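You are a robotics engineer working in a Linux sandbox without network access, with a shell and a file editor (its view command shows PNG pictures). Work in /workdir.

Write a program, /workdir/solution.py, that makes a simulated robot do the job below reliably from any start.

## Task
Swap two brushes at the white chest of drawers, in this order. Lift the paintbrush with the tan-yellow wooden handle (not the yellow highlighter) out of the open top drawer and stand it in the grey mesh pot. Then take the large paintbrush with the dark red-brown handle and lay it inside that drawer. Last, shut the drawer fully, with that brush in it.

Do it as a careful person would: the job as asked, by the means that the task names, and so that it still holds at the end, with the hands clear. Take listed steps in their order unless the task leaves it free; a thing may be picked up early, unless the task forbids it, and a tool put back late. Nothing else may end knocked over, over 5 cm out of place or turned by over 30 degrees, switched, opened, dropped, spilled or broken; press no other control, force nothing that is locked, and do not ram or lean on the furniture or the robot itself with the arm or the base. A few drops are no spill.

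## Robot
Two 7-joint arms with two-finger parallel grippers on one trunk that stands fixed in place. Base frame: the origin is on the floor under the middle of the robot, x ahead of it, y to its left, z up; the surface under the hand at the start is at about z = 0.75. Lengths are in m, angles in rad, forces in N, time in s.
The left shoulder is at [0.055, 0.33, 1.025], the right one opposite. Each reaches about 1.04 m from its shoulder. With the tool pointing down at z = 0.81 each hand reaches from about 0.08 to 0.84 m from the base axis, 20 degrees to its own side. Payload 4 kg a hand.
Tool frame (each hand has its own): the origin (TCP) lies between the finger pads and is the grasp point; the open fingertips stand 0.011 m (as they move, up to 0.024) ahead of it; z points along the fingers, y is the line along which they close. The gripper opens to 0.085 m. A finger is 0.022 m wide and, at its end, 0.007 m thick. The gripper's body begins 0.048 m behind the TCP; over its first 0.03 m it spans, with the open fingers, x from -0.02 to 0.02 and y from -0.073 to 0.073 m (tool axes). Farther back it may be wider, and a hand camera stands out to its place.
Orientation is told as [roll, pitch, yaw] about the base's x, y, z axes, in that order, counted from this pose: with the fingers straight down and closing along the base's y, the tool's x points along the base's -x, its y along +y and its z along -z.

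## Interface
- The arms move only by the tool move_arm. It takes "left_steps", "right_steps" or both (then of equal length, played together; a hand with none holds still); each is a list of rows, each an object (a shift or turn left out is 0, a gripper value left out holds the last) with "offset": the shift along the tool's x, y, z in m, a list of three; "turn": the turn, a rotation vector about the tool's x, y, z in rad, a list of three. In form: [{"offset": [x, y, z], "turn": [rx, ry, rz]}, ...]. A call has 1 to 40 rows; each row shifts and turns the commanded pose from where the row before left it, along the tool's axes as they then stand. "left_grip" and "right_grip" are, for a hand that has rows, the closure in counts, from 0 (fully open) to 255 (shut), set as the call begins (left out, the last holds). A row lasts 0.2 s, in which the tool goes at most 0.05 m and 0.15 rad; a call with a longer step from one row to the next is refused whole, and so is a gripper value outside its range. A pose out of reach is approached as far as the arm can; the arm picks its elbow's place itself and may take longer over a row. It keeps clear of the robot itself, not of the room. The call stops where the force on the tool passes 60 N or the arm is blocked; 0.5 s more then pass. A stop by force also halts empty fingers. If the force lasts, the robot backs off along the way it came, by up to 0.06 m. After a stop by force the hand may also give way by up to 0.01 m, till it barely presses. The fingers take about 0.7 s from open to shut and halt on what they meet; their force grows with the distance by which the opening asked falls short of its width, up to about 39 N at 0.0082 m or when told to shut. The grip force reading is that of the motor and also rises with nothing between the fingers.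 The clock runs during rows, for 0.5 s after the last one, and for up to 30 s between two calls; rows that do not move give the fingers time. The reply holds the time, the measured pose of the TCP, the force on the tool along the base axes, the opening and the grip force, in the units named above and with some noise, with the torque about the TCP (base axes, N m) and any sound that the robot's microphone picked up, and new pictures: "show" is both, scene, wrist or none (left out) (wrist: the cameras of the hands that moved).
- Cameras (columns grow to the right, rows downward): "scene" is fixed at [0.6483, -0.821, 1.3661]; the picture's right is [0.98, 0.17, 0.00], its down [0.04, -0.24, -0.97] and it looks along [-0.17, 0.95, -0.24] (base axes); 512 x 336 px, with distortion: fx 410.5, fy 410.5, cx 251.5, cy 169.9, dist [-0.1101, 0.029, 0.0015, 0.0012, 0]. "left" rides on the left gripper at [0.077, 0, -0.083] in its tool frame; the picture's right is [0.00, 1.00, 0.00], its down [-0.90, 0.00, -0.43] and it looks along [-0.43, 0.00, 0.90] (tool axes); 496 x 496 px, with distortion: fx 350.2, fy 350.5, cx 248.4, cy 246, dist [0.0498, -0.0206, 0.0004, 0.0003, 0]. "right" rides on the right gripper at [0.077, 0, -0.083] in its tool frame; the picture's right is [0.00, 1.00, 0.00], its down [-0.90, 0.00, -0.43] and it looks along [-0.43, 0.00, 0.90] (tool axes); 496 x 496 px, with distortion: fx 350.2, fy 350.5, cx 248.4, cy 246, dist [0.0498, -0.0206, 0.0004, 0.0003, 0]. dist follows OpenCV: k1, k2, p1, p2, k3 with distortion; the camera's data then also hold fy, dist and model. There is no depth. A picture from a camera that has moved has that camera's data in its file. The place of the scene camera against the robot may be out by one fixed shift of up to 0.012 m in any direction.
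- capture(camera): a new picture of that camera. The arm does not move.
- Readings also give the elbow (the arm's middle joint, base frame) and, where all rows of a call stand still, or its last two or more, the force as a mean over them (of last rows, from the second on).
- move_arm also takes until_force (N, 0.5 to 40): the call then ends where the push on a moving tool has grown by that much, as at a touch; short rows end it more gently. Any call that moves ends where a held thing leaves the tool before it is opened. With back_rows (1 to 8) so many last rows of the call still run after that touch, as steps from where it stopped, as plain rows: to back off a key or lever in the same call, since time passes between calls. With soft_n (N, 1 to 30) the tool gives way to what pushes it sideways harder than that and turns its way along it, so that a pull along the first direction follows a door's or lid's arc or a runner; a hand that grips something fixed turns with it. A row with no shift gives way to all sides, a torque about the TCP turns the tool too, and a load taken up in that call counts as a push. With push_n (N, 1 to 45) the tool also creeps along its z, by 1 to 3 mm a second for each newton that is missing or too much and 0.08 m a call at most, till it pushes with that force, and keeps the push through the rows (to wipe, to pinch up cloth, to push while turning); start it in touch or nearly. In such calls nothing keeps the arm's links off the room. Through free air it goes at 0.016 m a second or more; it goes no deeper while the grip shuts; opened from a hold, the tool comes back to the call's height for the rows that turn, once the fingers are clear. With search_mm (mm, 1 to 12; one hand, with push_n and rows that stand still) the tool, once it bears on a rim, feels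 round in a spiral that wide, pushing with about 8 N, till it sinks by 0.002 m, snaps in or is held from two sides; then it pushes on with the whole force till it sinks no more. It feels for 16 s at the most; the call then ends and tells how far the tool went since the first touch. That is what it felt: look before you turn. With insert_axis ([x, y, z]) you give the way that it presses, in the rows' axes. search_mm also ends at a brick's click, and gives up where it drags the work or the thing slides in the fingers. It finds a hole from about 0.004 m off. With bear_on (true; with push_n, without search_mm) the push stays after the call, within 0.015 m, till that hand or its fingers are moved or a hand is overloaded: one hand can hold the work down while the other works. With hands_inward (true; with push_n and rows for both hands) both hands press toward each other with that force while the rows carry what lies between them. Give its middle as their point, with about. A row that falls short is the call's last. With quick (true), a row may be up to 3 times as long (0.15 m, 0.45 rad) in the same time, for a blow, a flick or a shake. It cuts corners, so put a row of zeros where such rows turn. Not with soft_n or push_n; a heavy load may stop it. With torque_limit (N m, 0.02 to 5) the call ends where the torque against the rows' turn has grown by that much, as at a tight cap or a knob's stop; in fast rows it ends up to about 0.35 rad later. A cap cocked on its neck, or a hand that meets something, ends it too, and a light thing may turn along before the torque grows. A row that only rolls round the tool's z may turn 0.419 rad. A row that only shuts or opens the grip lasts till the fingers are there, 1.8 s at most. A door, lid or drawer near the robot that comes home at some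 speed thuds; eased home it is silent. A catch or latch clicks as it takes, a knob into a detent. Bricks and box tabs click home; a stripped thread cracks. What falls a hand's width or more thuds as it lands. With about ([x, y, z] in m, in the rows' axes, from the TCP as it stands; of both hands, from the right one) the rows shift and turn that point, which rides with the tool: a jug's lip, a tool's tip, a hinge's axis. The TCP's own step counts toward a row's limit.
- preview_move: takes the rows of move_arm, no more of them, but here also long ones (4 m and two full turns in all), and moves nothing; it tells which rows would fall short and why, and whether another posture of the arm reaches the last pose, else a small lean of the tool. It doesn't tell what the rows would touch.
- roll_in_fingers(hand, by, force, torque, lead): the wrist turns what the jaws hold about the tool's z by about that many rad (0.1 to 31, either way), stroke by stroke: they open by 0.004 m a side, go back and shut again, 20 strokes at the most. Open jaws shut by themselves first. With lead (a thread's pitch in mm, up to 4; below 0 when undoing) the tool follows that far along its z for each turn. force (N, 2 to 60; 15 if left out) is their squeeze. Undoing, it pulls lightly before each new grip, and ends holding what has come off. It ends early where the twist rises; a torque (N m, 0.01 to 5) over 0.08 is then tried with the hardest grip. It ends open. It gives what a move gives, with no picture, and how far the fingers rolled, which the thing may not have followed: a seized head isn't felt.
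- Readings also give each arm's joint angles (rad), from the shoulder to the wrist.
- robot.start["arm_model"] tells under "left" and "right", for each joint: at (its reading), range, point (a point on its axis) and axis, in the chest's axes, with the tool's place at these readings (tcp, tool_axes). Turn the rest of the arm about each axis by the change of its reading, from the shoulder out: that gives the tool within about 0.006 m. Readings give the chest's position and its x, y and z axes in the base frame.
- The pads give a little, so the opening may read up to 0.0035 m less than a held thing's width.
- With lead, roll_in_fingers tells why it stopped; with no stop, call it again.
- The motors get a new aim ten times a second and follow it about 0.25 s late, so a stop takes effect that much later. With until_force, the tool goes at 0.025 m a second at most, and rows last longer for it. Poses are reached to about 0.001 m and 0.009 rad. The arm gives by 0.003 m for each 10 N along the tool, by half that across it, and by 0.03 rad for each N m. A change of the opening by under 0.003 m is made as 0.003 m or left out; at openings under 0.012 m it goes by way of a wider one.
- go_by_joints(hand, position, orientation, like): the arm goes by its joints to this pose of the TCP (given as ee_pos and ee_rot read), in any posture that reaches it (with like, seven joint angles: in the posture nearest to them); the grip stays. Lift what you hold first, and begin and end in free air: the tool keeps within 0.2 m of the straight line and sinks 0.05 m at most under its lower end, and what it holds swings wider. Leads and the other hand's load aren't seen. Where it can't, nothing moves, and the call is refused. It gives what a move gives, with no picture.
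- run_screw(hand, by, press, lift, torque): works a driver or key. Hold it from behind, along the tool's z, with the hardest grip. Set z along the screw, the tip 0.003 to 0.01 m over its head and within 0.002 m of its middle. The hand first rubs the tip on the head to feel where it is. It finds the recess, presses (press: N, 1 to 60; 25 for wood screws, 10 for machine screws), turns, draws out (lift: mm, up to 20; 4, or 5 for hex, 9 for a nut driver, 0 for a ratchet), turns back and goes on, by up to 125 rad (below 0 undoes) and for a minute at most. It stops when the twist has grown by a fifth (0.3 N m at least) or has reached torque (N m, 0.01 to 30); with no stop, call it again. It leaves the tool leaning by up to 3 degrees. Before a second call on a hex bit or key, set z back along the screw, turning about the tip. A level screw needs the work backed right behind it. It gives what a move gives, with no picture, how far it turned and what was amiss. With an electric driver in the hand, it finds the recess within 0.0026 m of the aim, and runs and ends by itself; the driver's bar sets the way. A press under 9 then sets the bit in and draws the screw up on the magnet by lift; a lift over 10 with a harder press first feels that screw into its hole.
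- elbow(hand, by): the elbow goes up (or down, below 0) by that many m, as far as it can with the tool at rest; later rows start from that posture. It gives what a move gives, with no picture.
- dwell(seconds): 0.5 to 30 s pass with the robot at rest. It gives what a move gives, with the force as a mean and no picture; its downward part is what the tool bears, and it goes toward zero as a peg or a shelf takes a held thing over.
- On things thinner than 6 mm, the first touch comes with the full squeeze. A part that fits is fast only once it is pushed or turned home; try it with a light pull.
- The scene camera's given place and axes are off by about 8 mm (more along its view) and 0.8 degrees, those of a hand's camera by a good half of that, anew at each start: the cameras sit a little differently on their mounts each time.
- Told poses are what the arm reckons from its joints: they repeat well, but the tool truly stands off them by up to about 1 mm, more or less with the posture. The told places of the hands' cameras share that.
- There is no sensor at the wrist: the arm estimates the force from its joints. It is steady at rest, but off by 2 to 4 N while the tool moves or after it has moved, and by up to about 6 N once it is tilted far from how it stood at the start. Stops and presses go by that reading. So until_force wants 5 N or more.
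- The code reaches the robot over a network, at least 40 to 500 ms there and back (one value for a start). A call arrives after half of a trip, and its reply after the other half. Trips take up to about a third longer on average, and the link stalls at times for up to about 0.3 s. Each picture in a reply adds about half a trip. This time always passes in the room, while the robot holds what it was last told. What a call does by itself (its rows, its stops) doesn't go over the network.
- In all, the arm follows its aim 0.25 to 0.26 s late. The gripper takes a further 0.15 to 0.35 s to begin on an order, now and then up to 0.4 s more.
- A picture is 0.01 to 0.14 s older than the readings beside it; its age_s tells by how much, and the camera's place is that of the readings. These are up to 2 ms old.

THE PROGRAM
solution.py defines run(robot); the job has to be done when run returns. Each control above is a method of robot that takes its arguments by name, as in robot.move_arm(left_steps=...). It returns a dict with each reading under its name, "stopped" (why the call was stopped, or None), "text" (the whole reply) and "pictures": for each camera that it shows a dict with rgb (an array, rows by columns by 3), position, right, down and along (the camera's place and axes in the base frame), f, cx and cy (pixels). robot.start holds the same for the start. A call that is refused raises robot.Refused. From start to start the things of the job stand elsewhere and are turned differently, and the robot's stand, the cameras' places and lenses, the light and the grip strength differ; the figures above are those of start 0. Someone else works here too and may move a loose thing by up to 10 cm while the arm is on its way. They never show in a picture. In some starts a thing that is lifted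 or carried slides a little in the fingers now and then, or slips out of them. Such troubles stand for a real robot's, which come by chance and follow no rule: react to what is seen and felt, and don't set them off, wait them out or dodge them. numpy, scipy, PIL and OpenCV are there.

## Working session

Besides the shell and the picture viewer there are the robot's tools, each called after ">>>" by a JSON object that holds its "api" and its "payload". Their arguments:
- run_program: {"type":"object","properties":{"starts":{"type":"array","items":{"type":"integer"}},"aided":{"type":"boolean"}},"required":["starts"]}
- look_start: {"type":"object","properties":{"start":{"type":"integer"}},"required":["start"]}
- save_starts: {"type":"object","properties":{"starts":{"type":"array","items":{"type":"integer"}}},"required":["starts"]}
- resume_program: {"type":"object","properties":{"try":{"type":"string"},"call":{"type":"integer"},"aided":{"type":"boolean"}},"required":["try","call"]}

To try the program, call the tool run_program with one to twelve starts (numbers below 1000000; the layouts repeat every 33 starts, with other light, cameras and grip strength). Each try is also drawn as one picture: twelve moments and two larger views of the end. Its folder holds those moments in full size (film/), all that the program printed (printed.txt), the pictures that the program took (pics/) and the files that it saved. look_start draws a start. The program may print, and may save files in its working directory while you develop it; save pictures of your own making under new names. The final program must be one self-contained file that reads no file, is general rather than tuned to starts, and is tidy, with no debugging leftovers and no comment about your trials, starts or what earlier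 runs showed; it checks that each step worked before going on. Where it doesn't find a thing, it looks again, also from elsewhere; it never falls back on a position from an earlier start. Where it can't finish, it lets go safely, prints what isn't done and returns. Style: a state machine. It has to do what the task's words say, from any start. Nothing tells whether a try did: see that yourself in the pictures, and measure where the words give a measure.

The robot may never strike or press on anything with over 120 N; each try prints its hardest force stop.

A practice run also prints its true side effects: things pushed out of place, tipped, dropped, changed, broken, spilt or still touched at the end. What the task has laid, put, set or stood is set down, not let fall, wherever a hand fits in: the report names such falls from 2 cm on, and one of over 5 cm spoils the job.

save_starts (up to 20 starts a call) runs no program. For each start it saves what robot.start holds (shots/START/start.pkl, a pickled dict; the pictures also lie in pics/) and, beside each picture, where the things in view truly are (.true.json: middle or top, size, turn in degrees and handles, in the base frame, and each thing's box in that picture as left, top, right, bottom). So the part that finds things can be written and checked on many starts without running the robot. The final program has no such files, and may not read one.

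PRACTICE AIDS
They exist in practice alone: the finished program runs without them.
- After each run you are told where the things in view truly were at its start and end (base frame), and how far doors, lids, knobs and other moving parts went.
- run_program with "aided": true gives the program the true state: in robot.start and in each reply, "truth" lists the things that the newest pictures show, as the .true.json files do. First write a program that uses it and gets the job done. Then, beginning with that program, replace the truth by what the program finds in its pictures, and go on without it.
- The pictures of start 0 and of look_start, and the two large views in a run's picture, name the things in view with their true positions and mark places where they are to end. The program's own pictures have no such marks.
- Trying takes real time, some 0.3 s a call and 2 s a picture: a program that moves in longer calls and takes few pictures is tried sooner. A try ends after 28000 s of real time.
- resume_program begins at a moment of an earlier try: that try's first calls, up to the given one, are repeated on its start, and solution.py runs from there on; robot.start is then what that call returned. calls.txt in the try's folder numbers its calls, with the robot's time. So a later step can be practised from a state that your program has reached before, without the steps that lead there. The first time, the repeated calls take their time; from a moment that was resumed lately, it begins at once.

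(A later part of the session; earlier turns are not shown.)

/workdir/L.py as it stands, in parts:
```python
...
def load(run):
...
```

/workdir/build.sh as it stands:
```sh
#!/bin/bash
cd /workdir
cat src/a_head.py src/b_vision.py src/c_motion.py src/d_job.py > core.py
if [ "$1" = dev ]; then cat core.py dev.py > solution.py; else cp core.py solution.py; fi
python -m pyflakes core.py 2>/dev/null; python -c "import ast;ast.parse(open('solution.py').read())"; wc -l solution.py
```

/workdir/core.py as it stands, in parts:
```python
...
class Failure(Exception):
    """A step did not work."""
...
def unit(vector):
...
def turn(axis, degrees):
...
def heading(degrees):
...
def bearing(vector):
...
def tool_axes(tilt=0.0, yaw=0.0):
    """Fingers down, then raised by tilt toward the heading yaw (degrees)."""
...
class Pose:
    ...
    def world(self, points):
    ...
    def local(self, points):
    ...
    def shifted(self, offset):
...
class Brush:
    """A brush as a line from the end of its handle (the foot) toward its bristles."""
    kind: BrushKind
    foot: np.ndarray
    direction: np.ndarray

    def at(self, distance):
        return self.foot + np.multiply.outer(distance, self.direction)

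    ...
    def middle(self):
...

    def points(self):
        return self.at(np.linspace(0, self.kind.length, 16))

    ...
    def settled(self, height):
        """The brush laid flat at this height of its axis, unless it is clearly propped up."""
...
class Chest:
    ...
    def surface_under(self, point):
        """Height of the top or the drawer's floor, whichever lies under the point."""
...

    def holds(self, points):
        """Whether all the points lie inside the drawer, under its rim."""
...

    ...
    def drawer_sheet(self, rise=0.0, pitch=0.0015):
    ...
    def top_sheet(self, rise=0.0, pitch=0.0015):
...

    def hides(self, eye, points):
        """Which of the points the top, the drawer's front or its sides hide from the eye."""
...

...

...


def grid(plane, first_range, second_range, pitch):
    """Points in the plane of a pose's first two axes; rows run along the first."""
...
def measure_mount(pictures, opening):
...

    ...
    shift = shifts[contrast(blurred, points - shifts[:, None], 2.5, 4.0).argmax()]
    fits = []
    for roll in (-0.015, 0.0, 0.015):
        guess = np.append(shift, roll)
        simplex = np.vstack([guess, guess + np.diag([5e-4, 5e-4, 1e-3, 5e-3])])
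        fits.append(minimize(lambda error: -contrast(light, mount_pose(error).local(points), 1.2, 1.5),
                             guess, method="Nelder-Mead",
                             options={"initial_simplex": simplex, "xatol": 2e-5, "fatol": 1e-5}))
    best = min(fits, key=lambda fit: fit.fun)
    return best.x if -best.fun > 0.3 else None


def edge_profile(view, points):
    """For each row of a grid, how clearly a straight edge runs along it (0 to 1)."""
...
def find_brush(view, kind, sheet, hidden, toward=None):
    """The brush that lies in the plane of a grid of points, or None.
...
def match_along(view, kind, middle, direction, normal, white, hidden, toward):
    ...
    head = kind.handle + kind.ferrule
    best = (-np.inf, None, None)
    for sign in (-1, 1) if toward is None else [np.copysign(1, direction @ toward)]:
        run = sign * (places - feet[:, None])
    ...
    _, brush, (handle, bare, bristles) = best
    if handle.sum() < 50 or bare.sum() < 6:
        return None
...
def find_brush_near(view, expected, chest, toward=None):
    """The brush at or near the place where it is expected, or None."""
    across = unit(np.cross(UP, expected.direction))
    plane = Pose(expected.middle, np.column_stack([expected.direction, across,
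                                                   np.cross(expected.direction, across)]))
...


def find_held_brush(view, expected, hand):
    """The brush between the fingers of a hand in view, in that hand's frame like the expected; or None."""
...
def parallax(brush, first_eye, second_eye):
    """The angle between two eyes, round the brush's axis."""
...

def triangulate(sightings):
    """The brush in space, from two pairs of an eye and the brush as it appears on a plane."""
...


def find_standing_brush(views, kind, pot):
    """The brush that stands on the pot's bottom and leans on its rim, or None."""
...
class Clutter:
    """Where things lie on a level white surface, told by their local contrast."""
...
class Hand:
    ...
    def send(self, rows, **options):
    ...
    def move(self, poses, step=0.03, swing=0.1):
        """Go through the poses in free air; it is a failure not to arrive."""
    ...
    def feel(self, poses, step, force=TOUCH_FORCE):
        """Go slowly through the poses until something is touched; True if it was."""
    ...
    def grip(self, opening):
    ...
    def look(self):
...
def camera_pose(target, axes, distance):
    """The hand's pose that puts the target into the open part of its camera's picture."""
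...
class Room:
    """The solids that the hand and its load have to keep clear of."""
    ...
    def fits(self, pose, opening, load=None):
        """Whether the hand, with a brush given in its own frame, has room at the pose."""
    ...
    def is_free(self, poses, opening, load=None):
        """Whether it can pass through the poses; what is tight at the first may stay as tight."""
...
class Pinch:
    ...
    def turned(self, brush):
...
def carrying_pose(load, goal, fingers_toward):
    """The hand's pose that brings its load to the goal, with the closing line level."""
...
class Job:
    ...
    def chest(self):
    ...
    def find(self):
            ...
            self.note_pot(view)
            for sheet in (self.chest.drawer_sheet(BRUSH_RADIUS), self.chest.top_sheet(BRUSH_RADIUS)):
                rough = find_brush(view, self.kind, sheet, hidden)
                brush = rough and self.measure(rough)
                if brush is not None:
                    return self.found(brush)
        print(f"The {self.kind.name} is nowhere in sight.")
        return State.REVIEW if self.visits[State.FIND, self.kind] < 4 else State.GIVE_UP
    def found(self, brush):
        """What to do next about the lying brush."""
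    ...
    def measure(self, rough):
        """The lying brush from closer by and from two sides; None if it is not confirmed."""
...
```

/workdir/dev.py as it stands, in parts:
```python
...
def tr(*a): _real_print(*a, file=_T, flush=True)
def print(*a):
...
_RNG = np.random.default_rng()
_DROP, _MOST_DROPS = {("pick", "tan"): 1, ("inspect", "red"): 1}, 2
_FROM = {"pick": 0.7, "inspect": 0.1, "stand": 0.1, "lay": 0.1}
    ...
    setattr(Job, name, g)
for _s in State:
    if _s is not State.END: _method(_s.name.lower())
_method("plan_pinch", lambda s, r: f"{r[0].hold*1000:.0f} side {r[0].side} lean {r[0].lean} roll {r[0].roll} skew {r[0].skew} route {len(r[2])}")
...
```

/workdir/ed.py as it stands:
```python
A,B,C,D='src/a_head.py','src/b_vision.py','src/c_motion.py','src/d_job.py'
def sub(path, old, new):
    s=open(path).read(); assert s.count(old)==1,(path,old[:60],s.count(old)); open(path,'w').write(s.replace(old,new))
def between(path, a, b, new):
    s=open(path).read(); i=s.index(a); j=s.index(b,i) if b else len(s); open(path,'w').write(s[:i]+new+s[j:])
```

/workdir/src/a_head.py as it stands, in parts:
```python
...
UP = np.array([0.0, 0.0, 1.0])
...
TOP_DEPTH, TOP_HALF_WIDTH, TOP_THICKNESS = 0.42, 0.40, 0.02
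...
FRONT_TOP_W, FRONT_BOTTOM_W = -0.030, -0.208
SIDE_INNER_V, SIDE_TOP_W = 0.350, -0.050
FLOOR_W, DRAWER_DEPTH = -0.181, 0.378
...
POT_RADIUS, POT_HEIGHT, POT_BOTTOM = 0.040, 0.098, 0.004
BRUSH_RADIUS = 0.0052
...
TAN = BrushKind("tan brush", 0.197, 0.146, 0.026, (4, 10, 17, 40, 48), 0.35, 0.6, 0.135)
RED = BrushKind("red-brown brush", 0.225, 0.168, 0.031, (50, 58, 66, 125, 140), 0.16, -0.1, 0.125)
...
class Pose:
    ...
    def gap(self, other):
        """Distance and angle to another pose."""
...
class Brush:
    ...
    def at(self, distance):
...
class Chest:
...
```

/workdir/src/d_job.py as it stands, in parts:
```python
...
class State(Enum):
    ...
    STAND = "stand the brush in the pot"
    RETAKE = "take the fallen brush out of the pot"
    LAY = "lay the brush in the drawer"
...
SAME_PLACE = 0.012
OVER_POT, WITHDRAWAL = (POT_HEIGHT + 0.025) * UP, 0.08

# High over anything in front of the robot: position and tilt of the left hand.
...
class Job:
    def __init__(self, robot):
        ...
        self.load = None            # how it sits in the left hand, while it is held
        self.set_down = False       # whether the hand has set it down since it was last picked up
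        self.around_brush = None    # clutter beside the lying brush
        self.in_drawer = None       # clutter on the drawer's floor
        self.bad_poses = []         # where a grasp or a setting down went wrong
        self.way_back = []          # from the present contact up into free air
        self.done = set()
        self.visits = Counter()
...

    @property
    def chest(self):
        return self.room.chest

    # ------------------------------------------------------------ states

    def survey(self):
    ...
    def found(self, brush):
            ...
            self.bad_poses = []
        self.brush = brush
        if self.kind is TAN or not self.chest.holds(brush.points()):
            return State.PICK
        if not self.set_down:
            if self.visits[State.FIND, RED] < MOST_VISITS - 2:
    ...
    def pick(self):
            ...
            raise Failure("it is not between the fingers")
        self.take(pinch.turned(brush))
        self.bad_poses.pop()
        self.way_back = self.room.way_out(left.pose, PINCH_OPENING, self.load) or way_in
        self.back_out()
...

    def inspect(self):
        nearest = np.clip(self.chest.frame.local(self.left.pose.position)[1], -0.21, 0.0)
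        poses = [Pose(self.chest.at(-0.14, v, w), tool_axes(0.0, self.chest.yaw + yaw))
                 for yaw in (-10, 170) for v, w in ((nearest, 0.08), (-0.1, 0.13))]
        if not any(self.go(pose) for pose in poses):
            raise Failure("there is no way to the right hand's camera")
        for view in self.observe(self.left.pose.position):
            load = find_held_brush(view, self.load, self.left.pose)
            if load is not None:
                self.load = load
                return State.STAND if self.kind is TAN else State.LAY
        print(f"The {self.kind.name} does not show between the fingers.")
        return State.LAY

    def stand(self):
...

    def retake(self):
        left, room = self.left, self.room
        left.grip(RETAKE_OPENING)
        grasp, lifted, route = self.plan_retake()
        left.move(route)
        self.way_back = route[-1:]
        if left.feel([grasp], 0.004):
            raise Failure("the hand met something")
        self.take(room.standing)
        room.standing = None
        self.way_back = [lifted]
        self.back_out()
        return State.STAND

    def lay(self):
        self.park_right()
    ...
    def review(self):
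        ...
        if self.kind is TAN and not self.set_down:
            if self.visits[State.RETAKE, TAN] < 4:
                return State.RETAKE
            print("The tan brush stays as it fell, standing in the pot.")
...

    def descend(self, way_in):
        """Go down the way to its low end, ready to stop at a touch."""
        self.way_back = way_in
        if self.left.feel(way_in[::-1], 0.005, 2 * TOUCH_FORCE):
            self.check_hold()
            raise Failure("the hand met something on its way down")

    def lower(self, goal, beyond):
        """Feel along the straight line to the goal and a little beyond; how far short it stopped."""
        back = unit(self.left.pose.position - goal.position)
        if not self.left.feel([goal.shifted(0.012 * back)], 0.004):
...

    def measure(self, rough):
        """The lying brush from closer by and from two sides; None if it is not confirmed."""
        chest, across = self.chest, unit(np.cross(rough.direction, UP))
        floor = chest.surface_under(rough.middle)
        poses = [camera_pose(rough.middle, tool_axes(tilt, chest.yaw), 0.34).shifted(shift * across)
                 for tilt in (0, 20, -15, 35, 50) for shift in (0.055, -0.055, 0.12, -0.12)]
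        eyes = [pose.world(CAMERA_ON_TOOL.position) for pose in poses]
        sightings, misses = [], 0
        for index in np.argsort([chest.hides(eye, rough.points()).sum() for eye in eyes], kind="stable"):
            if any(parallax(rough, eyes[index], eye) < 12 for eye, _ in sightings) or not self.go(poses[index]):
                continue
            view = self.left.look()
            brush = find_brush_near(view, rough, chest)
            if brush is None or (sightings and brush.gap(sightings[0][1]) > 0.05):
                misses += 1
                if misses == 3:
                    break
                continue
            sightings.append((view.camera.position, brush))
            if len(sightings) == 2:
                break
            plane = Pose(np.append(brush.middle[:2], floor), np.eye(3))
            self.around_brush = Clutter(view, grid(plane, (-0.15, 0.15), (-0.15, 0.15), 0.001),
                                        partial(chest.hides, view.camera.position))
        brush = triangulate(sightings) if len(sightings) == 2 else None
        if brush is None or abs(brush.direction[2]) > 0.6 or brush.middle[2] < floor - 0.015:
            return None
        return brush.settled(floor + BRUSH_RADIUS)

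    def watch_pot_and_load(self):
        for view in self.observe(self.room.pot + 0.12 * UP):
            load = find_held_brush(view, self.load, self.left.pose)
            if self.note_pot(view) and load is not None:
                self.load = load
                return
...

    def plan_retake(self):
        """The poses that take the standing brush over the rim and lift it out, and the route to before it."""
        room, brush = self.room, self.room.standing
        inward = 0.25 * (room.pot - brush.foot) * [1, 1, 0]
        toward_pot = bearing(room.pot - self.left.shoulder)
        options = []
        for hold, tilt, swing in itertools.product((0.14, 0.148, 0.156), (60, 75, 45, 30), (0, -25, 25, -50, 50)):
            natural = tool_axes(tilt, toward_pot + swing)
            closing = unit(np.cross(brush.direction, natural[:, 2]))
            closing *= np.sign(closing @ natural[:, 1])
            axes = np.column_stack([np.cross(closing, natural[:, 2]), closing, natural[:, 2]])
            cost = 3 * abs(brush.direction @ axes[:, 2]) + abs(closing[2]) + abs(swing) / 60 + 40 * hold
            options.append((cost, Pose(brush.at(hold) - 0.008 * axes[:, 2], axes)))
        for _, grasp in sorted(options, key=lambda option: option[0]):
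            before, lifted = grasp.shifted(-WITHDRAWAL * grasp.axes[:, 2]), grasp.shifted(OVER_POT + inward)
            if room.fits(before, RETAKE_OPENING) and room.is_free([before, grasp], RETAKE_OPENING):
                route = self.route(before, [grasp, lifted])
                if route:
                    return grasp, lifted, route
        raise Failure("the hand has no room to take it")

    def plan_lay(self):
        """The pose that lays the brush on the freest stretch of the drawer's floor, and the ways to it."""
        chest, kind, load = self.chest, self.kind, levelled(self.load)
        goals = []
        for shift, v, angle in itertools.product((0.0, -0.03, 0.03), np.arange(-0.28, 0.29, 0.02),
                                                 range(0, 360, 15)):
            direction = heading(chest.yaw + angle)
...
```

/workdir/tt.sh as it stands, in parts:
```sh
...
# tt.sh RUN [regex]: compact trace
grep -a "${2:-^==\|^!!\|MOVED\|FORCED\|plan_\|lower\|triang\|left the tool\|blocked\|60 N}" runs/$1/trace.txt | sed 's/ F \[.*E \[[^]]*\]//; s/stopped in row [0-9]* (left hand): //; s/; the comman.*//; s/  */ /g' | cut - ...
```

>>> {"api": "resume_program", "payload": {"try": "014_start46", "call": 136}}

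```text
start 46: the program ran to its end; ended at 253 s after 0 calls; force stops 0; side effects: brush is still touched; picture: runs/015_start46/film.png
truly, at the start (base frame, m): mop paintbrush middle [0.51, 0.234, 0.775], turned -2.0 degrees; brush pot middle [0.765, 0.15, 0.999], turned -90.0 degrees; large round paintbrush middle [0.675, 0.048, 0.955], turned -90.0 degrees; top supply chest drawer inside top [0.539, 0.25, 0.769], turned -90.0 degrees; top supply chest drawer middle [0.478, 0.25, 0.81], slid to 0.3 (shut 0.0, open 0.343)
truly, at the end (base frame, m): mop paintbrush middle [0.785, 0.137, 1.037], turned -19.0 degrees; brush pot middle [0.766, 0.149, 0.999], turned -90.0 degrees; large round paintbrush middle [0.492, 0.121, 1.012], turned 170.0 degrees; top supply chest drawer inside top [0.539, 0.25, 0.769], turned -90.0 degrees; top supply chest drawer middle [0.478, 0.25, 0.81], slid to 0.3 (shut 0.0, open 0.343); spare viridian paint pan middle [0.475, 0.16, 0.774], turned -75.0 degrees; spare burnt sienna paint pan middle [0.442, 0.16, 0.774], turned -81.0 degrees; spare violet paint pan middle [0.475, 0.19, 0.774], turned -98.0 degrees; spare yellow ochre paint pan middle [0.442, 0.19, 0.774], turned -104.0 degrees; spare scarlet paint pan middle [0.409, 0.16, 0.774], turned -87.0 degrees; spare ultramarine paint pan middle [0.409, 0.19, 0.774], turned -110.0 degrees; spare rose paint pan middle [0.71, 0.27, 0.955], turned -72.0 degrees; old round paintbrush middle [0.51, 0.261, 0.773], turned 1.0 degrees; spare masking tape middle [0.649, 0.15, 0.782], turned -90.0 degrees; spare sap green paint pan middle [0.71, 0.31, 0.955], turned -82.0 degrees; pen middle [0.483, 0.306, 0.774], turned 4.0 degrees
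truly, parts that move: top supply chest drawer slides from 0 (shut) to 343 (open) mm: 300 at the start, 300 to 300 on the way, 300 at the end
```

```bash
cd /workdir && grep -a -B14 -A8 "passed its limit a \|passed its limit at" runs/014_start48/trace.txt | sed 's/ J \[.*E \[[^]]*\]//; s/(left hand)//; s/  */ /g' | grep -av "measure_mount\|preview\|pic " | cut -c1-210
```

```text
 find_brush_near mid [501. -16.1 774. ] dir 38.2/0.0 ERR [2. 3.9 0. ] true 39.0/108
 285 l 1r left_grip=255 -> [511.5 -9.2 793.3] [-0. 0. 38.] op 0.0109 F [-0.7 -0.6 1.5] 
 289 l 19r -> [ 493.4 -9.7 1020.7] [-0. 0. 38.] op 0.0109 F [-0.7 -0.5 -3. ] 
== inspect red-brown brush t=289
 292 l 9r -> [ 479.5 38.5 1029.1] [ 0. 0. -10.] op 0.0109 F [-0.9 -2. -1.1] 
 294 r 9r -> [ 357.3 -137.7 1214.8] [ 0. -45. 55.] op 0.0850 F [ 2.8 -0.1 -0.3] 
 find_held_brush hold 128.2 z 18.8 rot -0.4 mid [ 463.4 40.7 1010.2] dir -9.9/0.4 ERR [ 0.4 -0.3 0.2] true -10.0/108
== lay red-brown brush t=294
 297 r 9r -> [ 369.7 -335.7 1240.2] [ 0. -6. -0.] op 0.0850 F [-1. 0.2 2. ] 
 plan_lay mid [484.5 107.3 774.7] dir 45.0/-0.0 cpu 0.4
 300 l 10r -> [ 496.1 118.2 1020.3] [ 0. 0. 45.] op 0.0101 F [-0.5 -1.4 -0.6] 
 308 l 39r until_force=14.0 -> [494.4 117.4 838.3] [ 0. 0. 45.] op 0.0101 F [-1.2 0.4 0.7] 
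 311 l 9r until_force=7.0 -> [494.4 117.7 806. ] [ 0. 1. 45.] op 0.0101 F [-0.8 -1. 2. ] 
 312 l 16r until_force=7.0 -> [495.5 116.7 803.1] [ 0. 0. 45.] op 0.0000 F [-0.9 -0.2 0.5] stopped in row 6 : the force on the tool passed its limit a 
!! Could not lay the brush in the drawer: the fingers are empty.
== recover red-brown brush t=312
 316 l 17r -> [ 495.2 119.4 1019.5] [ 0. 0. 45.] op 0.0000 F [-2.2 0. -0.4] 
!! The red-brown brush has slipped out of the fingers.
== find red-brown brush t=316
 318 l 1r left_grip=0 -> [ 495.2 119. 1019.5] [-0. 1. 45.] op 0.0850 F [-2.5 -0.5 -0.2] 
 320 l 8r -> [ 491.1 197.7 1172.8] [-0. 8. -0.] op 0.0850 F [-2.1 0.6 -1.1] 
 MOVED large round paintbrush [0.463, 0.041, 1.01] -> [0.473, 0.088, 0.774] 44.0 108
```

```bash
cd /workdir && awk '/FORCED DROP/{n++} n==2' runs/014_start45/trace.txt | grep -a "pic " | head -4 | tr '\n' ' '; python L.py 014_start45 2 24 25
```

```text
   pic 23find left    pic 24find left    pic 25find left    pic 26find left 
```

View /workdir/v/a.png

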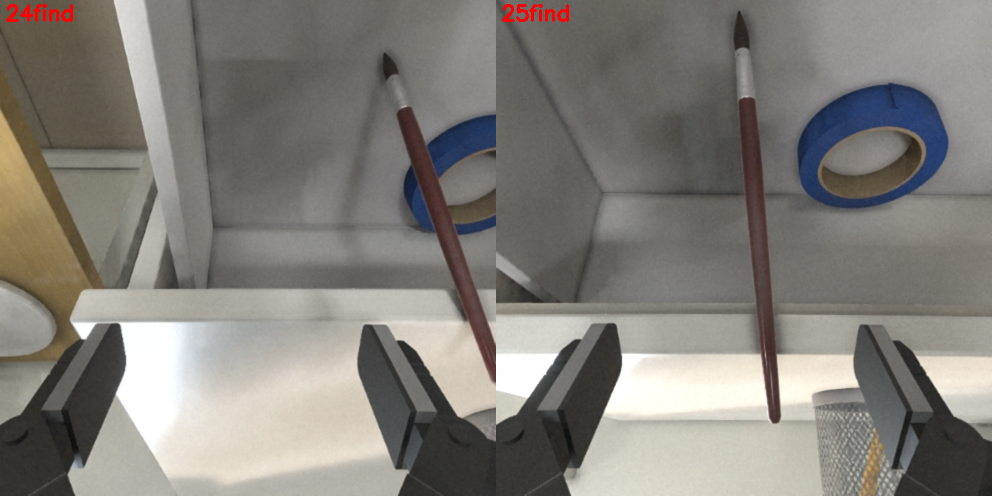

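```bash
cd /workdir && python - <<'E'
from ed import *
sub(A,'''    def hides(self, eye, points):''','''    def slanting_sheets(self):
        """Grids in the planes where a brush may lean from the drawer's floor against an edge."""
        half_depth = -self.inner_u / 2
        edges = [(0.0, 0.0, 0.0, 180, SIDE_INNER_V), (self.inner_u, 0.0, FRONT_TOP_W, 0, SIDE_INNER_V),
                 (-half_depth, SIDE_INNER_V, SIDE_TOP_W, -90, half_depth),
                 (-half_depth, -SIDE_INNER_V, SIDE_TOP_W, 90, half_depth)]
        for (u, v, w, inward, half_length), slope in itertools.product(edges, (62, 70, 54, 78, 46, 38)):
            axes = turn(UP, self.yaw + inward) @ turn([0, 1, 0], slope)
            plane = Pose(self.at(u, v, w) + BRUSH_RADIUS * axes[:, 2], axes)
            down = (w - FLOOR_W) / np.sin(np.radians(slope))
            yield grid(plane, (down - 0.24, down + 0.01), (-half_length, half_length), 0.0015)

    def hides(self, eye, points):''')
sub(D,'''            for sheet in (self.chest.drawer_sheet(BRUSH_RADIUS), self.chest.top_sheet(BRUSH_RADIUS)):
                rough = find_brush(view, self.kind, sheet, hidden)
                brush = rough and self.measure(rough)
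                if brush is not None:
                    return self.found(brush)
''','''            level = [self.chest.drawer_sheet(BRUSH_RADIUS), self.chest.top_sheet(BRUSH_RADIUS)]
            guesses = (find_brush(view, self.kind, sheet, hidden)
                       for sheet in itertools.chain(level, self.chest.slanting_sheets()))
            for rough in itertools.islice(filter(None, guesses), 3):
                brush = self.measure(rough)
                if brush is not None:
                    return self.found(brush)
''')
E
cat > t6.py <<'E'
import L,glob,numpy as np,time,sys
from L import *
for run in ('014_start45','014_start51'):
    start,log,M=load(run)
    n=0
    for e in log[23:60]:
        if e['cam']!='left' or e['tag'][-4:]!='find': continue
        ch=e['ch']; v=e['view']; t=e['T'].get('large round paintbrush')
        hidden=partial(ch.hides,v.camera.position)
        t0=time.process_time(); out=[]
        for k,sh in enumerate([ch.drawer_sheet(BRUSH_RADIUS),ch.top_sheet(BRUSH_RADIUS),*ch.slanting_sheets()]):
            b=find_brush(v,RED,sh,hidden)
            if b is not None: out.append('%d:%s'%(k,'%.0f'%(1000*np.linalg.norm(b.middle-t['centre'])) if t else '?'))
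        print(run,e['tag'],v.camera.position.round(2)*100,bool(t),' '.join(out),'cpu %.1f'%(time.process_time()-t0))
        n+=1
        if n>11: break
E
python t6.py
```

```text
014_start45 23find [ 43.  15. 127.] True 0:154 2:72 3:9 4:87 5:56 6:96 7:101 24:132 25:116 cpu 0.7
014_start45 24find [ 46. -10. 105.] True 0:120 1:95 2:19 3:7 4:30 5:38 6:38 7:49 25:129 cpu 0.4
014_start45 25find [44. -0. 99.] True 0:121 2:10 3:5 4:69 5:26 6:76 7:78 cpu 0.5
014_start45 26find [ 38. -17.  99.] True 5:24 cpu 0.4
014_start45 27find [ 48.   5. 123.] True 1:97 2:8 3:8 4:19 5:19 6:32 cpu 0.4
014_start45 28find [ 45.  14. 129.] True 0:151 1:85 2:67 3:7 4:63 5:55 6:62 7:65 24:133 25:116 cpu 0.7
014_start45 29find [ 33.  -3. 123.] True 0:120 2:13 3:5 4:27 5:30 25:106 cpu 0.5
014_start45 30find [ 32. -10. 124.] True 0:120 1:89 2:14 3:5 4:76 5:30 6:80 7:83 cpu 0.5
014_start45 31find [ 26.  -3. 117.] True 0:127 2:11 3:5 4:23 5:22 6:33 25:108 cpu 0.5
014_start45 32find [ 49.  35. 123.] True  cpu 0.3
014_start45 33find [ 42.  37. 115.] True  cpu 0.5
014_start45 34find [ 42.   0. 115.] True 0:118 1:88 2:14 3:7 4:81 5:38 6:88 7:93 25:104 cpu 0.5
014_start51 24find [ 43.  20. 126.] True 0:152 2:18 3:10 4:84 5:62 6:91 7:95 24:115 25:102 cpu 0.6
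014_start51 25find [ 45.  -8. 105.] True 0:123 2:20 3:6 4:79 5:42 6:39 7:50 25:132 cpu 0.4
014_start51 26find [39. -8. 99.] True 2:14 3:3 4:67 5:25 6:69 7:62 cpu 0.4
014_start51 27find [48.  7. 99.] True 2:62 3:3 4:66 5:60 6:70 7:77 cpu 0.5
014_start51 28find [43.  7. 92.] True 0:149 2:10 3:2 4:22 5:16 6:34 7:47 25:94 cpu 0.5
014_start51 29find [ 49.  10. 122.] True 1:97 2:10 3:7 4:23 5:18 6:35 cpu 0.4
014_start51 30find [ 47.  11. 128.] True 0:143 2:18 3:11 5:61 25:106 cpu 0.7
014_start51 31find [ 49.  18. 128.] True 0:146 3:12 4:90 5:67 6:79 24:110 25:99 cpu 0.6
014_start51 32find [ 36.  12. 123.] True 0:116 2:13 3:7 4:28 5:37 25:115 cpu 0.5
014_start51 33find [ 49.  40. 122.] True  cpu 0.3
014_start51 34find [ 43.  42. 114.] True  cpu 0.5
014_start51 35find [ 42.   5. 114.] True 0:117 1:87 2:17 3:7 4:79 5:39 6:88 7:71 cpu 0.5
```

```bash
cd /workdir && python - <<'E'
from ed import *
sub(A,'''    foot: np.ndarray
    direction: np.ndarray

    def at(self, distance):''','''    foot: np.ndarray
    direction: np.ndarray
    match: float = 0.0      # how well it fits the picture that it was found in

    def at(self, distance):''')
between(B,'    best = (-np.inf, None, None)\n    for sign','    if handle.sum() < 50','''    fits = []
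    for sign in (-1, 1) if toward is None else [np.copysign(1, direction @ toward)]:
        run = sign * (places - feet[:, None])
        handle = seen & (run > 0) & (run < kind.handle)
        bare = seen & (((run > -0.02) & (run <= 0)) | ((run >= kind.handle) & (run < head)))
        bristles = seen & (run > head + 0.002) & (run < kind.length - 0.007)
        score = handle @ (wood - 0.3) - bare @ (wood - 0.3) + bristles @ (dark - 0.5)
        k = score.argmax()
        fits.append((Brush(kind, middle + feet[k] * direction, sign * direction, score[k]),
                     handle[k], bare[k], bristles[k]))
    brush, handle, bare, bristles = max(fits, key=lambda fit: fit[0].match)
''')
E
cat > t6.py <<'E'
import L,glob,numpy as np,time,sys
from L import *
NAME={TAN.name:"mop paintbrush",RED.name:"large round paintbrush"}
for r in sorted(glob.glob('runs/01[34]_start*')):
    run=r[5:]
    start,log,M=load(run); res=[]
    for i,e in enumerate(log[:45]):
        lean=run in('014_start45','014_start51') and i>22
        if e['cam']!='left' or e['tag'][-4:]!='find' or (log[i-1]['tag'][-4:]=='find' and not (lean and i<33)): continue
        ch=e['ch']; v=e['view']; t=e['T'].get(NAME[e['kind']]); kind=TAN if e['kind']==TAN.name else RED
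        hidden=partial(ch.hides,v.camera.position)
        out=[]
        for k,sh in enumerate([ch.drawer_sheet(BRUSH_RADIUS),ch.top_sheet(BRUSH_RADIUS),*ch.slanting_sheets()]):
            b=find_brush(v,kind,sh,hidden)
            if b is not None: out.append((b.match,k,1000*np.linalg.norm(b.middle-t['centre']) if t else -1))
        f=max([o for o in out if o[1]<2],default=(0,0,0)); s=max([o for o in out if o[1]>=2],default=(0,0,0))
        res.append('%.0f(%.0f)/%.0f(%.0f)'%(f[0],f[2],s[0],s[2]))
    print(run[9:],' '.join(res))
E
python t6.py
```

```text
19 118(5)/122(81) 73(4)/0(0) 140(9)/130(3)
33 118(4)/120(82) 117(4)/121(86) 65(3)/0(0) 121(4)/0(0) 124(4)/0(0) 140(2)/130(36)
34 117(3)/120(81) 74(2)/0(0) 140(6)/129(4)
35 117(5)/120(81) 68(1)/0(0) 141(5)/131(32)
36 118(6)/120(82) 69(4)/0(0) 141(4)/131(8)
37 118(2)/122(81) 70(4)/0(0) 140(1)/131(31)
38 118(5)/121(83) 117(4)/109(60) 82(4)/0(0) 141(2)/131(8)
39 118(4)/121(80) 116(4)/115(95) 76(6)/0(0) 140(5)/130(10)
40 117(4)/121(82) 84(2)/0(0) 139(5)/130(34)
41 117(2)/120(80) 66(2)/0(0) 140(2)/130(34)
42 119(4)/122(80) 76(5)/0(0) 141(3)/132(9)
43 118(4)/121(80) 68(3)/0(0) 67(2)/0(0) 67(4)/0(0) 141(1)/131(7)
44 118(5)/120(82) 117(5)/114(64) 118(5)/118(71) 83(4)/0(0) 138(4)/133(25) 139(5)/139(57)
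45 118(3)/120(80) 118(3)/120(71) 68(5)/0(0) 84(154)/118(56) 120(120)/124(7) 117(121)/134(5) 0(0)/51(24) 65(97)/110(19) 91(151)/128(7) 128(120)/134(5) 122(120)/135(5) 116(127)/138(5) 0(0)/0(0)
46 117(2)/121(80) 117(3)/118(69) 72(4)/0(0) 135(4)/136(4) 141(5)/134(21) 140(5)/137(6)
47 117(8)/120(83) 117(8)/117(71) 117(8)/120(75) 117(8)/115(90) 82(5)/0(0) 134(8)/132(8) 138(6)/136(30) 139(6)/140(8)
48 117(4)/121(82) 117(5)/119(71) 77(3)/0(0) 140(2)/133(13) 139(2)/130(60) 139(2)/136(54)
49 118(2)/123(80) 118(2)/114(68) 74(2)/0(0) 66(2)/61(30) 141(3)/132(7)
50 118(4)/122(82) 118(4)/118(72) 75(2)/0(0) 138(4)/134(26) 140(5)/131(34)
51 118(2)/121(81) 118(2)/116(69) 77(3)/0(0) 80(152)/109(62) 119(123)/125(42) 0(0)/90(25) 0(0)/119(62) 112(149)/133(2) 60(97)/97(18) 88(143)/125(11) 90(146)/125(12) 127(116)/132(7)
```

```bash
cd /workdir && python - <<'E'
from ed import *
sub(A,'''    match: float = 0.0      # how well it fits the picture that it was found in
''','')
sub(A,'''    def points(self):
        return self.at(np.linspace''','''    @property
    def is_steep(self):
        return abs(self.direction[2]) > 0.4

    def points(self):
        return self.at(np.linspace''')
sub(B,'''        fits.append((Brush(kind, middle + feet[k] * direction, sign * direction, score[k]),
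                     handle[k], bare[k], bristles[k]))
    brush, handle, bare, bristles = max(fits, key=lambda fit: fit[0].match)
''','''        fits.append((score[k], Brush(kind, middle + feet[k] * direction, sign * direction),
                     handle[k], bare[k], bristles[k]))
    _, brush, handle, bare, bristles = max(fits, key=lambda fit: fit[0])
''')
sub(B,'''    across = unit(np.cross(UP, expected.direction))
    plane = Pose(expected.middle''','''    facing = view.camera.position - expected.middle if expected.is_steep else UP
    across = unit(np.cross(facing, expected.direction))
    plane = Pose(expected.middle''')
between(B,'def triangulate(sightings):','def find_standing_brush','''def triangulate(views, rough, chest):
    """The brush in space, from two views and a first guess; None if they do not agree on it."""
    eyes, brush = [view.camera.position for view in views], rough
    for _ in range(2):
        sightings = [find_brush_near(view, brush, chest) for view in views]
        if not all(sightings):
            return None
        rays = [seen.at(rough.kind.handle / 2) - eye for eye, seen in zip(eyes, sightings)]
        normals = [unit(np.cross(ray, seen.direction)) for ray, seen in zip(rays, sightings)]
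        direction = unit(np.cross(*normals))
        direction *= np.sign(direction @ sightings[0].direction)
        middles = [eye + ray * ((other_eye - eye) @ normal) / (ray @ normal)
                   for eye, ray, other_eye, normal in zip(eyes, rays, eyes[::-1], normals[::-1])]
        brush = Brush(rough.kind, np.mean(middles, 0) - rough.kind.handle / 2 * direction, direction)
    return brush if np.linalg.norm(middles[0] - middles[1]) < 0.02 else None


''')
between(D,'    def measure(self, rough):','    def watch_pot_and_load','''    def measure(self, rough):
        """The brush from closer by and from two sides; None if it is not confirmed."""
        chest = self.chest
        across = unit(np.cross(rough.direction, UP))
        poses = [camera_pose(rough.middle, tool_axes(tilt, chest.yaw), 0.34).shifted(shift * across)
                 for tilt in (0, 20, -15, 35, 50) for shift in (0.055, -0.055, 0.12, -0.12)]

        def unseen(pose):
            """How much of the brush is covered or foreshortened from there."""
            eye = pose.world(CAMERA_ON_TOOL.position)
            end_on = unit(rough.middle - eye) @ rough.direction
            return chest.hides(eye, rough.points()).sum() + round(6 * end_on ** 4)

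        views, misses = [], 0
        for pose in sorted(poses, key=unseen):
            eye = pose.world(CAMERA_ON_TOOL.position)
            if any(parallax(rough, eye, view.camera.position) < 12 for view in views) or not self.go(pose):
                continue
            view = self.left.look()
            if find_brush_near(view, rough, chest):
                views.append(view)
            else:
                misses += 1
            if len(views) == 2 or misses == 3:
                break
        brush = triangulate(views, rough, chest) if len(views) == 2 else None
        if brush is None or not chest.bears(brush.points()):
            return None
        floor = chest.surface_under(brush.middle)
        around = grid(Pose(np.append(brush.middle[:2], floor), np.eye(3)), (-0.15, 0.15), (-0.15, 0.15), 0.001)
        self.around_brush = Clutter(views[0], around, partial(chest.hides, views[0].camera.position))
        return brush.settled(floor + BRUSH_RADIUS)

''')
sub(A,'''    def holds(self, points):''','''    def bears(self, points):
        """Whether the lowest of the points lies about on the top or on the drawer's floor."""
        lowest = points[points[:, 2].argmin()]
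        return -0.02 < lowest[2] - self.surface_under(lowest) < 0.05

    def holds(self, points):''')
sub(D,'''        self.brush = brush
        if self.kind is TAN or not self.chest.holds(brush.points()):''','''        self.brush = brush
        if brush.is_steep:
            return State.RETAKE
        if self.kind is TAN or not self.chest.holds(brush.points()):''')
sub(D,'RETAKE = "take the fallen brush out of the pot"','RETAKE = "take a fallen brush that stands or leans"')
between(D,'    def inspect(self):','        for view in self.observe(self.left.pose.position):','''    def inspect(self):
        left, chest = self.left, self.chest
        nearest = np.clip(chest.frame.local(left.pose.position)[1], -0.21, 0.0)

        def over_drawer(axes, v=nearest, w=0.08):
            return Pose(chest.at(chest.inner_u / 2, v, w) - axes @ self.load.middle * [1, 1, 0], axes)

        if chest.frame.local(left.pose.position)[0] > 0:
            self.go(over_drawer(left.pose.axes))
        poses = [over_drawer(tool_axes(0.0, chest.yaw + yaw), *place)
                 for yaw in (-10, -45, 135, 170) for place in ((nearest, 0.08), (-0.1, 0.13))]
        if not any(map(self.go, sorted(poses, key=lambda pose: left.pose.gap(pose)[1]))):
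            raise Failure("there is no way to the right hand's camera")
''')
sub(D,'''        for view in self.observe(self.left.pose.position):
            load = find_held_brush(view, self.load, self.left.pose)
            if load is not None:
                self.load = load
                return State.STAND''','''        for view in self.observe(left.pose.position):
            load = find_held_brush(view, self.load, left.pose)
            if load is not None:
                self.load = load
                return State.STAND''')
between(D,'    def retake(self):','    def lay(self):','''    def retake(self):
        left = self.left
        left.grip(RETAKE_OPENING)
        grasp, lifted, route = self.plan_retake()
        self.bad_poses.append(grasp)
        left.move(route)
        self.way_back = route[-1:]
        if left.feel([grasp], 0.004):
            raise Failure("the hand met something")
        self.take(self.brush)
        self.way_back = [lifted]
        self.back_out()
        return State.STAND if self.kind is TAN else State.INSPECT

''')
sub(D,'''        self.take(pinch.turned(brush))
        self.bad_poses.pop()
''','''        self.take(pinch.turned(brush))
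''')
sub(D,'''        self.set_down = False

    def check_hold''','''        self.set_down = False
        self.bad_poses.pop()
        if self.kind is TAN:
            self.room.standing = None

    def check_hold''')
sub(D,'''            if self.visits[State.RETAKE, TAN] < 4:
                return State.RETAKE''','''            if self.visits[State.RETAKE, TAN] < MOST_VISITS // 2:
                return self.found(self.room.standing)''')
between(D,'    def plan_retake(self):','    def plan_lay(self):','''    def plan_retake(self):
        """The poses that take the steep brush and lift it clear, and the route to before it."""
        room, brush = self.room, self.brush
        rising = unit(brush.direction * [1, 1, 0] * brush.direction[2])
        low_end = brush.points()[:, 2].min()
        lift = 0.008 * rising + (OVER_POT if low_end > room.pot[2] - TOP_THICKNESS else OVER_TOP)
        ahead = bearing(brush.middle - self.left.shoulder)
        options = []
        for shift, tilt, swing in itertools.product(np.arange(-0.072, 0.017, 0.008), range(-15, 76, 15),
                                                    (0, -25, 25, -50, 50)):
            natural = tool_axes(tilt, ahead + swing)
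            closing = unit(np.cross(brush.direction, natural[:, 2]))
            closing *= np.sign(closing @ natural[:, 1])
            axes = np.column_stack([np.cross(closing, natural[:, 2]), closing, natural[:, 2]])
            grasp = Pose(brush.at(self.kind.hold + 0.005 + shift) - 0.008 * axes[:, 2], axes)
            cost = (3 * abs(brush.direction @ axes[:, 2]) + abs(closing[2]) + abs(swing) / 60
                    + 40 * abs(shift) + self.shunned(grasp))
            options.append((cost, grasp))
        for _, grasp in sorted(options, key=lambda option: option[0]):
            before, lifted = grasp.shifted(-WITHDRAWAL * grasp.axes[:, 2]), grasp.shifted(lift)
            if room.fits(before, RETAKE_OPENING) and room.is_free([before, grasp, lifted], RETAKE_OPENING):
                route = self.route(before, [grasp, lifted])
                if route:
                    return grasp, lifted, route
        raise Failure("the hand has no room to take it")

''')
sub(D,'''OVER_POT, WITHDRAWAL = (POT_HEIGHT + 0.025) * UP, 0.08
''','''WITHDRAWAL = 0.08
OVER_POT, OVER_TOP = (POT_HEIGHT + 0.025) * UP, (0.025 - FLOOR_W) * UP
''')
between(D,'    def descend(self, way_in):','    def lower(self, goal, beyond):','''    def descend(self, way_in):
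        """Go down the way to its low end; a leaning hand feels its way, as its arm comes near the chest."""
        self.way_back = way_in
        if -way_in[0].axes[2, 2] > np.cos(np.radians(20)):
            self.left.move(way_in[::-1], step=0.02)
        elif self.left.feel(way_in[::-1], 0.005, 2 * TOUCH_FORCE):
            self.check_hold()
            raise Failure("the hand met something on its way down")

''')
E
grep -n "is_free(\[before, grasp" src/d_job.py
```

```text
565:            if room.fits(before, RETAKE_OPENING) and room.is_free([before, grasp, lifted], RETAKE_OPENING):
```

```bash
cd /workdir && python - <<'E'
from ed import *
sub(D,'''            if room.fits(before, RETAKE_OPENING) and room.is_free([before, grasp, lifted], RETAKE_OPENING):
''','''            if (room.fits(before, RETAKE_OPENING) and room.is_free([before, grasp], RETAKE_OPENING)
                    and Room(self.chest).is_free([grasp, lifted], RETAKE_OPENING)):
''')
sub('dev.py','''_DROP, _MOST_DROPS = {("pick", "tan"): 1, ("inspect", "red"): 1}, 2''','''_DROP, _MOST_DROPS = {}, 2
_LEAN = {"lay": 1.0, "stand": 0.6}''')
sub('dev.py','''for _s in State:
''','''def _lean(name):
    f = getattr(Job, name)
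    def g(self):
        if _RNG.random() < _LEAN.pop(name, 0):
            ch, left = self.chest, self.left
            where = _RNG.choice(["top", "top", "side", "front"]); over = _RNG.uniform(0.012, 0.03); skew = _RNG.uniform(-15, 15)
            out = heading(ch.yaw + skew + {"top": 0, "side": -90, "front": 180}[where])
            end = {"top": ch.at(0, -0.22, 0.02), "side": ch.at(-0.13, -SIDE_INNER_V, 0.0), "front": ch.at(ch.inner_u, -0.22, 0.0)}[where] + over * out
            goals = [Brush(self.kind, end, -out), Brush(self.kind, end - self.kind.length * out, out)]
            for goal in goals[::int(_RNG.choice([1, -1]))]:
                if self.go(carrying_pose(self.load, goal, -UP)):
                    left.grip(0.05); left.send([{}] * 3); left.grip(0.0); tr("   FORCED LEAN", where)
                    raise Failure("forced")
        return f(self)
    setattr(Job, name, g)
_lean("lay"); _lean("stand")
for _s in State:
''')
E
./build.sh dev
```

```text
1647 solution.py
```

>>> {"api": "run_program", "payload": {"starts": [52,66,67,68,69,70], "aided": true}}

```text
start 52: the program ran to its end; ended at 349 s after 221 calls; force stops 0; side effects: none; picture: runs/016_start52/film.png
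truly, at the start (base frame, m): mop paintbrush middle [0.51, 0.284, 0.775], turned -2.0 degrees; brush pot middle [0.765, 0.2, 0.999], turned -90.0 degrees; large round paintbrush middle [0.675, 0.099, 0.955], turned -90.0 degrees; top supply chest drawer inside top [0.539, 0.3, 0.769], turned -90.0 degrees; top supply chest drawer middle [0.478, 0.3, 0.81], slid to 0.3 (shut 0.0, open 0.343); ruler middle [0.535, -0.415, 0.751], turned -87.0 degrees
truly, at the end (base frame, m): mop paintbrush middle [0.788, 0.199, 1.037], turned -13.0 degrees; brush pot middle [0.765, 0.2, 0.999], turned -90.0 degrees; top supply chest drawer middle [0.778, 0.3, 0.81], slid to -0.0 (shut 0.0, open 0.343); spare rose paint pan middle [0.71, 0.32, 0.955], turned -72.0 degrees; spare sap green paint pan middle [0.71, 0.36, 0.955], turned -82.0 degrees; spare lemon yellow paint pan middle [0.71, 0.4, 0.955], turned -92.0 degrees
truly, parts that move: top supply chest drawer slides from 0 (shut) to 343 (open) mm: 300 at the start, -0 to 300 on the way, -0 at the end
The tan brush has slipped out of the fingers.
The tan brush has slipped out of the fingers.
The red-brown brush has slipped out of the fingers.
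The job is done.
surv find pick reco find pick reco find pick insp stan revi find pick insp lay reco find pick insp lay find revi shut | t=349 previews 59 pics 41

start 66: the program ran to its end; ended at 361 s after 191 calls; force stops 0; side effects: none; picture: runs/016_start66/film.png
truly, at the start (base frame, m): mop paintbrush middle [0.51, 0.334, 0.775], turned -2.0 degrees; brush pot middle [0.765, 0.25, 0.999], turned -90.0 degrees; large round paintbrush middle [0.675, 0.149, 0.955], turned -90.0 degrees; top supply chest drawer inside top [0.539, 0.35, 0.769], turned -90.0 degrees; top supply chest drawer middle [0.478, 0.35, 0.81], slid to 0.3 (shut 0.0, open 0.343); ruler middle [0.535, -0.365, 0.751], turned -87.0 degrees
truly, at the end (base frame, m): mop paintbrush middle [0.787, 0.251, 1.037], turned -7.0 degrees; brush pot middle [0.764, 0.249, 0.999], turned -90.0 degrees; top supply chest drawer middle [0.778, 0.35, 0.81], slid to -0.0 (shut 0.0, open 0.343); spare rose paint pan middle [0.71, 0.37, 0.955], turned -72.0 degrees; spare sap green paint pan middle [0.71, 0.41, 0.955], turned -82.0 degrees
truly, parts that move: top supply chest drawer slides from 0 (shut) to 343 (open) mm: 300 at the start, -0 to 300 on the way, -0 at the end; second supply chest drawer slides from 0 (shut) to 343 (open) mm: 0 at the start, 0 to 0 on the way, 0 at the end
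The tan brush has slipped out of the fingers.
The red-brown brush has slipped out of the fingers.
The job is done.
surv find pick insp stan reco revi reta stan revi find pick insp lay reco find reta insp lay find revi shut | t=360 previews 52 pics 33

start 67: the program ran to its end; ended at 304 s after 196 calls; force stops 0; side effects: none; picture: runs/016_start67/film.png
truly, at the start (base frame, m): mop paintbrush middle [0.51, 0.184, 0.775], turned -2.0 degrees; brush pot middle [0.765, 0.1, 0.999], turned -90.0 degrees; large round paintbrush middle [0.675, -0.002, 0.955], turned -90.0 degrees; top supply chest drawer inside top [0.539, 0.2, 0.769], turned -90.0 degrees; top supply chest drawer middle [0.478, 0.2, 0.81], slid to 0.3 (shut 0.0, open 0.343)
truly, at the end (base frame, m): mop paintbrush middle [0.786, 0.092, 1.038], turned -21.0 degrees; brush pot middle [0.766, 0.1, 0.999], turned -90.0 degrees; top supply chest drawer middle [0.778, 0.2, 0.81], slid to -0.0 (shut 0.0, open 0.343); spare rose paint pan middle [0.71, 0.22, 0.955], turned -72.0 degrees; spare sap green paint pan middle [0.71, 0.26, 0.955], turned -82.0 degrees; spare lemon yellow paint pan middle [0.71, 0.3, 0.955], turned -92.0 degrees
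truly, parts that move: top supply chest drawer slides from 0 (shut) to 343 (open) mm: 300 at the start, -0 to 300 on the way, -0 at the end
The tan brush has slipped out of the fingers.
The red-brown brush has slipped out of the fingers.
The job is done.
surv find pick reco find pick reco find pick insp stan revi find pick insp lay reco find pick insp lay find revi shut | t=304 previews 44 pics 39

start 68: the program ran to its end; ended at 355 s after 222 calls; force stops 0; side effects: none; picture: runs/016_start68/film.png
truly, at the start (base frame, m): mop paintbrush middle [0.51, 0.234, 0.775], turned -2.0 degrees; brush pot middle [0.765, 0.15, 0.999], turned -90.0 degrees; large round paintbrush middle [0.675, 0.049, 0.955], turned -90.0 degrees; top supply chest drawer inside top [0.539, 0.25, 0.769], turned -90.0 degrees; top supply chest drawer middle [0.478, 0.25, 0.81], slid to 0.3 (shut 0.0, open 0.343)
truly, at the end (base frame, m): mop paintbrush middle [0.786, 0.139, 1.038], turned -15.0 degrees; brush pot middle [0.766, 0.15, 0.999], turned -90.0 degrees; top supply chest drawer middle [0.778, 0.25, 0.81], slid to -0.0 (shut 0.0, open 0.343); spare rose paint pan middle [0.71, 0.27, 0.955], turned -72.0 degrees; spare sap green paint pan middle [0.71, 0.31, 0.955], turned -82.0 degrees
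truly, parts that move: top supply chest drawer slides from 0 (shut) to 343 (open) mm: 300 at the start, -0 to 300 on the way, -0 at the end
The red-brown brush has slipped out of the fingers.
The red-brown brush has slipped out of the fingers.
The red-brown brush has slipped out of the fingers.
The job is done.
surv find pick insp stan revi find pick insp reco find pick reco find pick insp lay reco find pick insp lay find revi shut | t=355 previews 59 pics 41

start 69: the program ran to its end; ended at 255 s after 157 calls; force stops 0; side effects: none; picture: runs/016_start69/film.png
truly, at the start (base frame, m): mop paintbrush middle [0.51, 0.234, 0.775], turned -2.0 degrees; brush pot middle [0.765, 0.15, 0.999], turned -90.0 degrees; large round paintbrush middle [0.675, 0.049, 0.955], turned -90.0 degrees; top supply chest drawer inside top [0.539, 0.25, 0.769], turned -90.0 degrees; top supply chest drawer middle [0.478, 0.25, 0.81], slid to 0.3 (shut 0.0, open 0.343); ruler middle [0.535, -0.465, 0.751], turned -87.0 degrees
truly, at the end (base frame, m): mop paintbrush middle [0.787, 0.144, 1.037], turned -14.0 degrees; brush pot middle [0.766, 0.15, 0.999], turned -90.0 degrees; top supply chest drawer middle [0.778, 0.25, 0.81], slid to -0.0 (shut 0.0, open 0.343); spare rose paint pan middle [0.71, 0.27, 0.955], turned -72.0 degrees; spare sap green paint pan middle [0.71, 0.31, 0.955], turned -82.0 degrees; spare lemon yellow paint pan middle [0.71, 0.35, 0.955], turned -92.0 degrees
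truly, parts that move: top supply chest drawer slides from 0 (shut) to 343 (open) mm: 300 at the start, -0 to 300 on the way, -0 at the end; second supply chest drawer slides from 0 (shut) to 343 (open) mm: 0 at the start, 0 to 0 on the way, 0 at the end
The red-brown brush has slipped out of the fingers.
The job is done.
surv find pick insp stan revi find pick insp lay reco find pick insp lay find revi shut | t=255 previews 35 pics 30

start 70: the program ran to its end; ended at 289 s after 175 calls; force stops 0; side effects: none; picture: runs/016_start70/film.png
truly, at the start (base frame, m): mop paintbrush middle [0.51, 0.184, 0.775], turned -2.0 degrees; brush pot middle [0.765, 0.1, 0.999], turned -90.0 degrees; large round paintbrush middle [0.675, -0.001, 0.955], turned -90.0 degrees; top supply chest drawer inside top [0.539, 0.2, 0.769], turned -90.0 degrees; top supply chest drawer middle [0.478, 0.2, 0.81], slid to 0.3 (shut 0.0, open 0.343)
truly, at the end (base frame, m): mop paintbrush middle [0.787, 0.093, 1.037], turned -19.0 degrees; brush pot middle [0.766, 0.1, 0.999], turned -90.0 degrees; top supply chest drawer middle [0.778, 0.2, 0.81], slid to -0.0 (shut 0.0, open 0.343); spare rose paint pan middle [0.71, 0.22, 0.955], turned -72.0 degrees; spare sap green paint pan middle [0.71, 0.26, 0.955], turned -82.0 degrees; spare lemon yellow paint pan middle [0.71, 0.3, 0.955], turned -92.0 degrees; spare cerulean paint pan middle [0.71, 0.34, 0.955], turned -102.0 degrees
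truly, parts that move: top supply chest drawer slides from 0 (shut) to 343 (open) mm: 300 at the start, -0 to 300 on the way, -0 at the end
The red-brown brush has slipped out of the fingers.
The red-brown brush has slipped out of the fingers.
The job is done.
surv find pick insp stan revi find pick insp reco find pick insp lay reco find reta insp lay find revi shut | t=289 previews 40 pics 33
```

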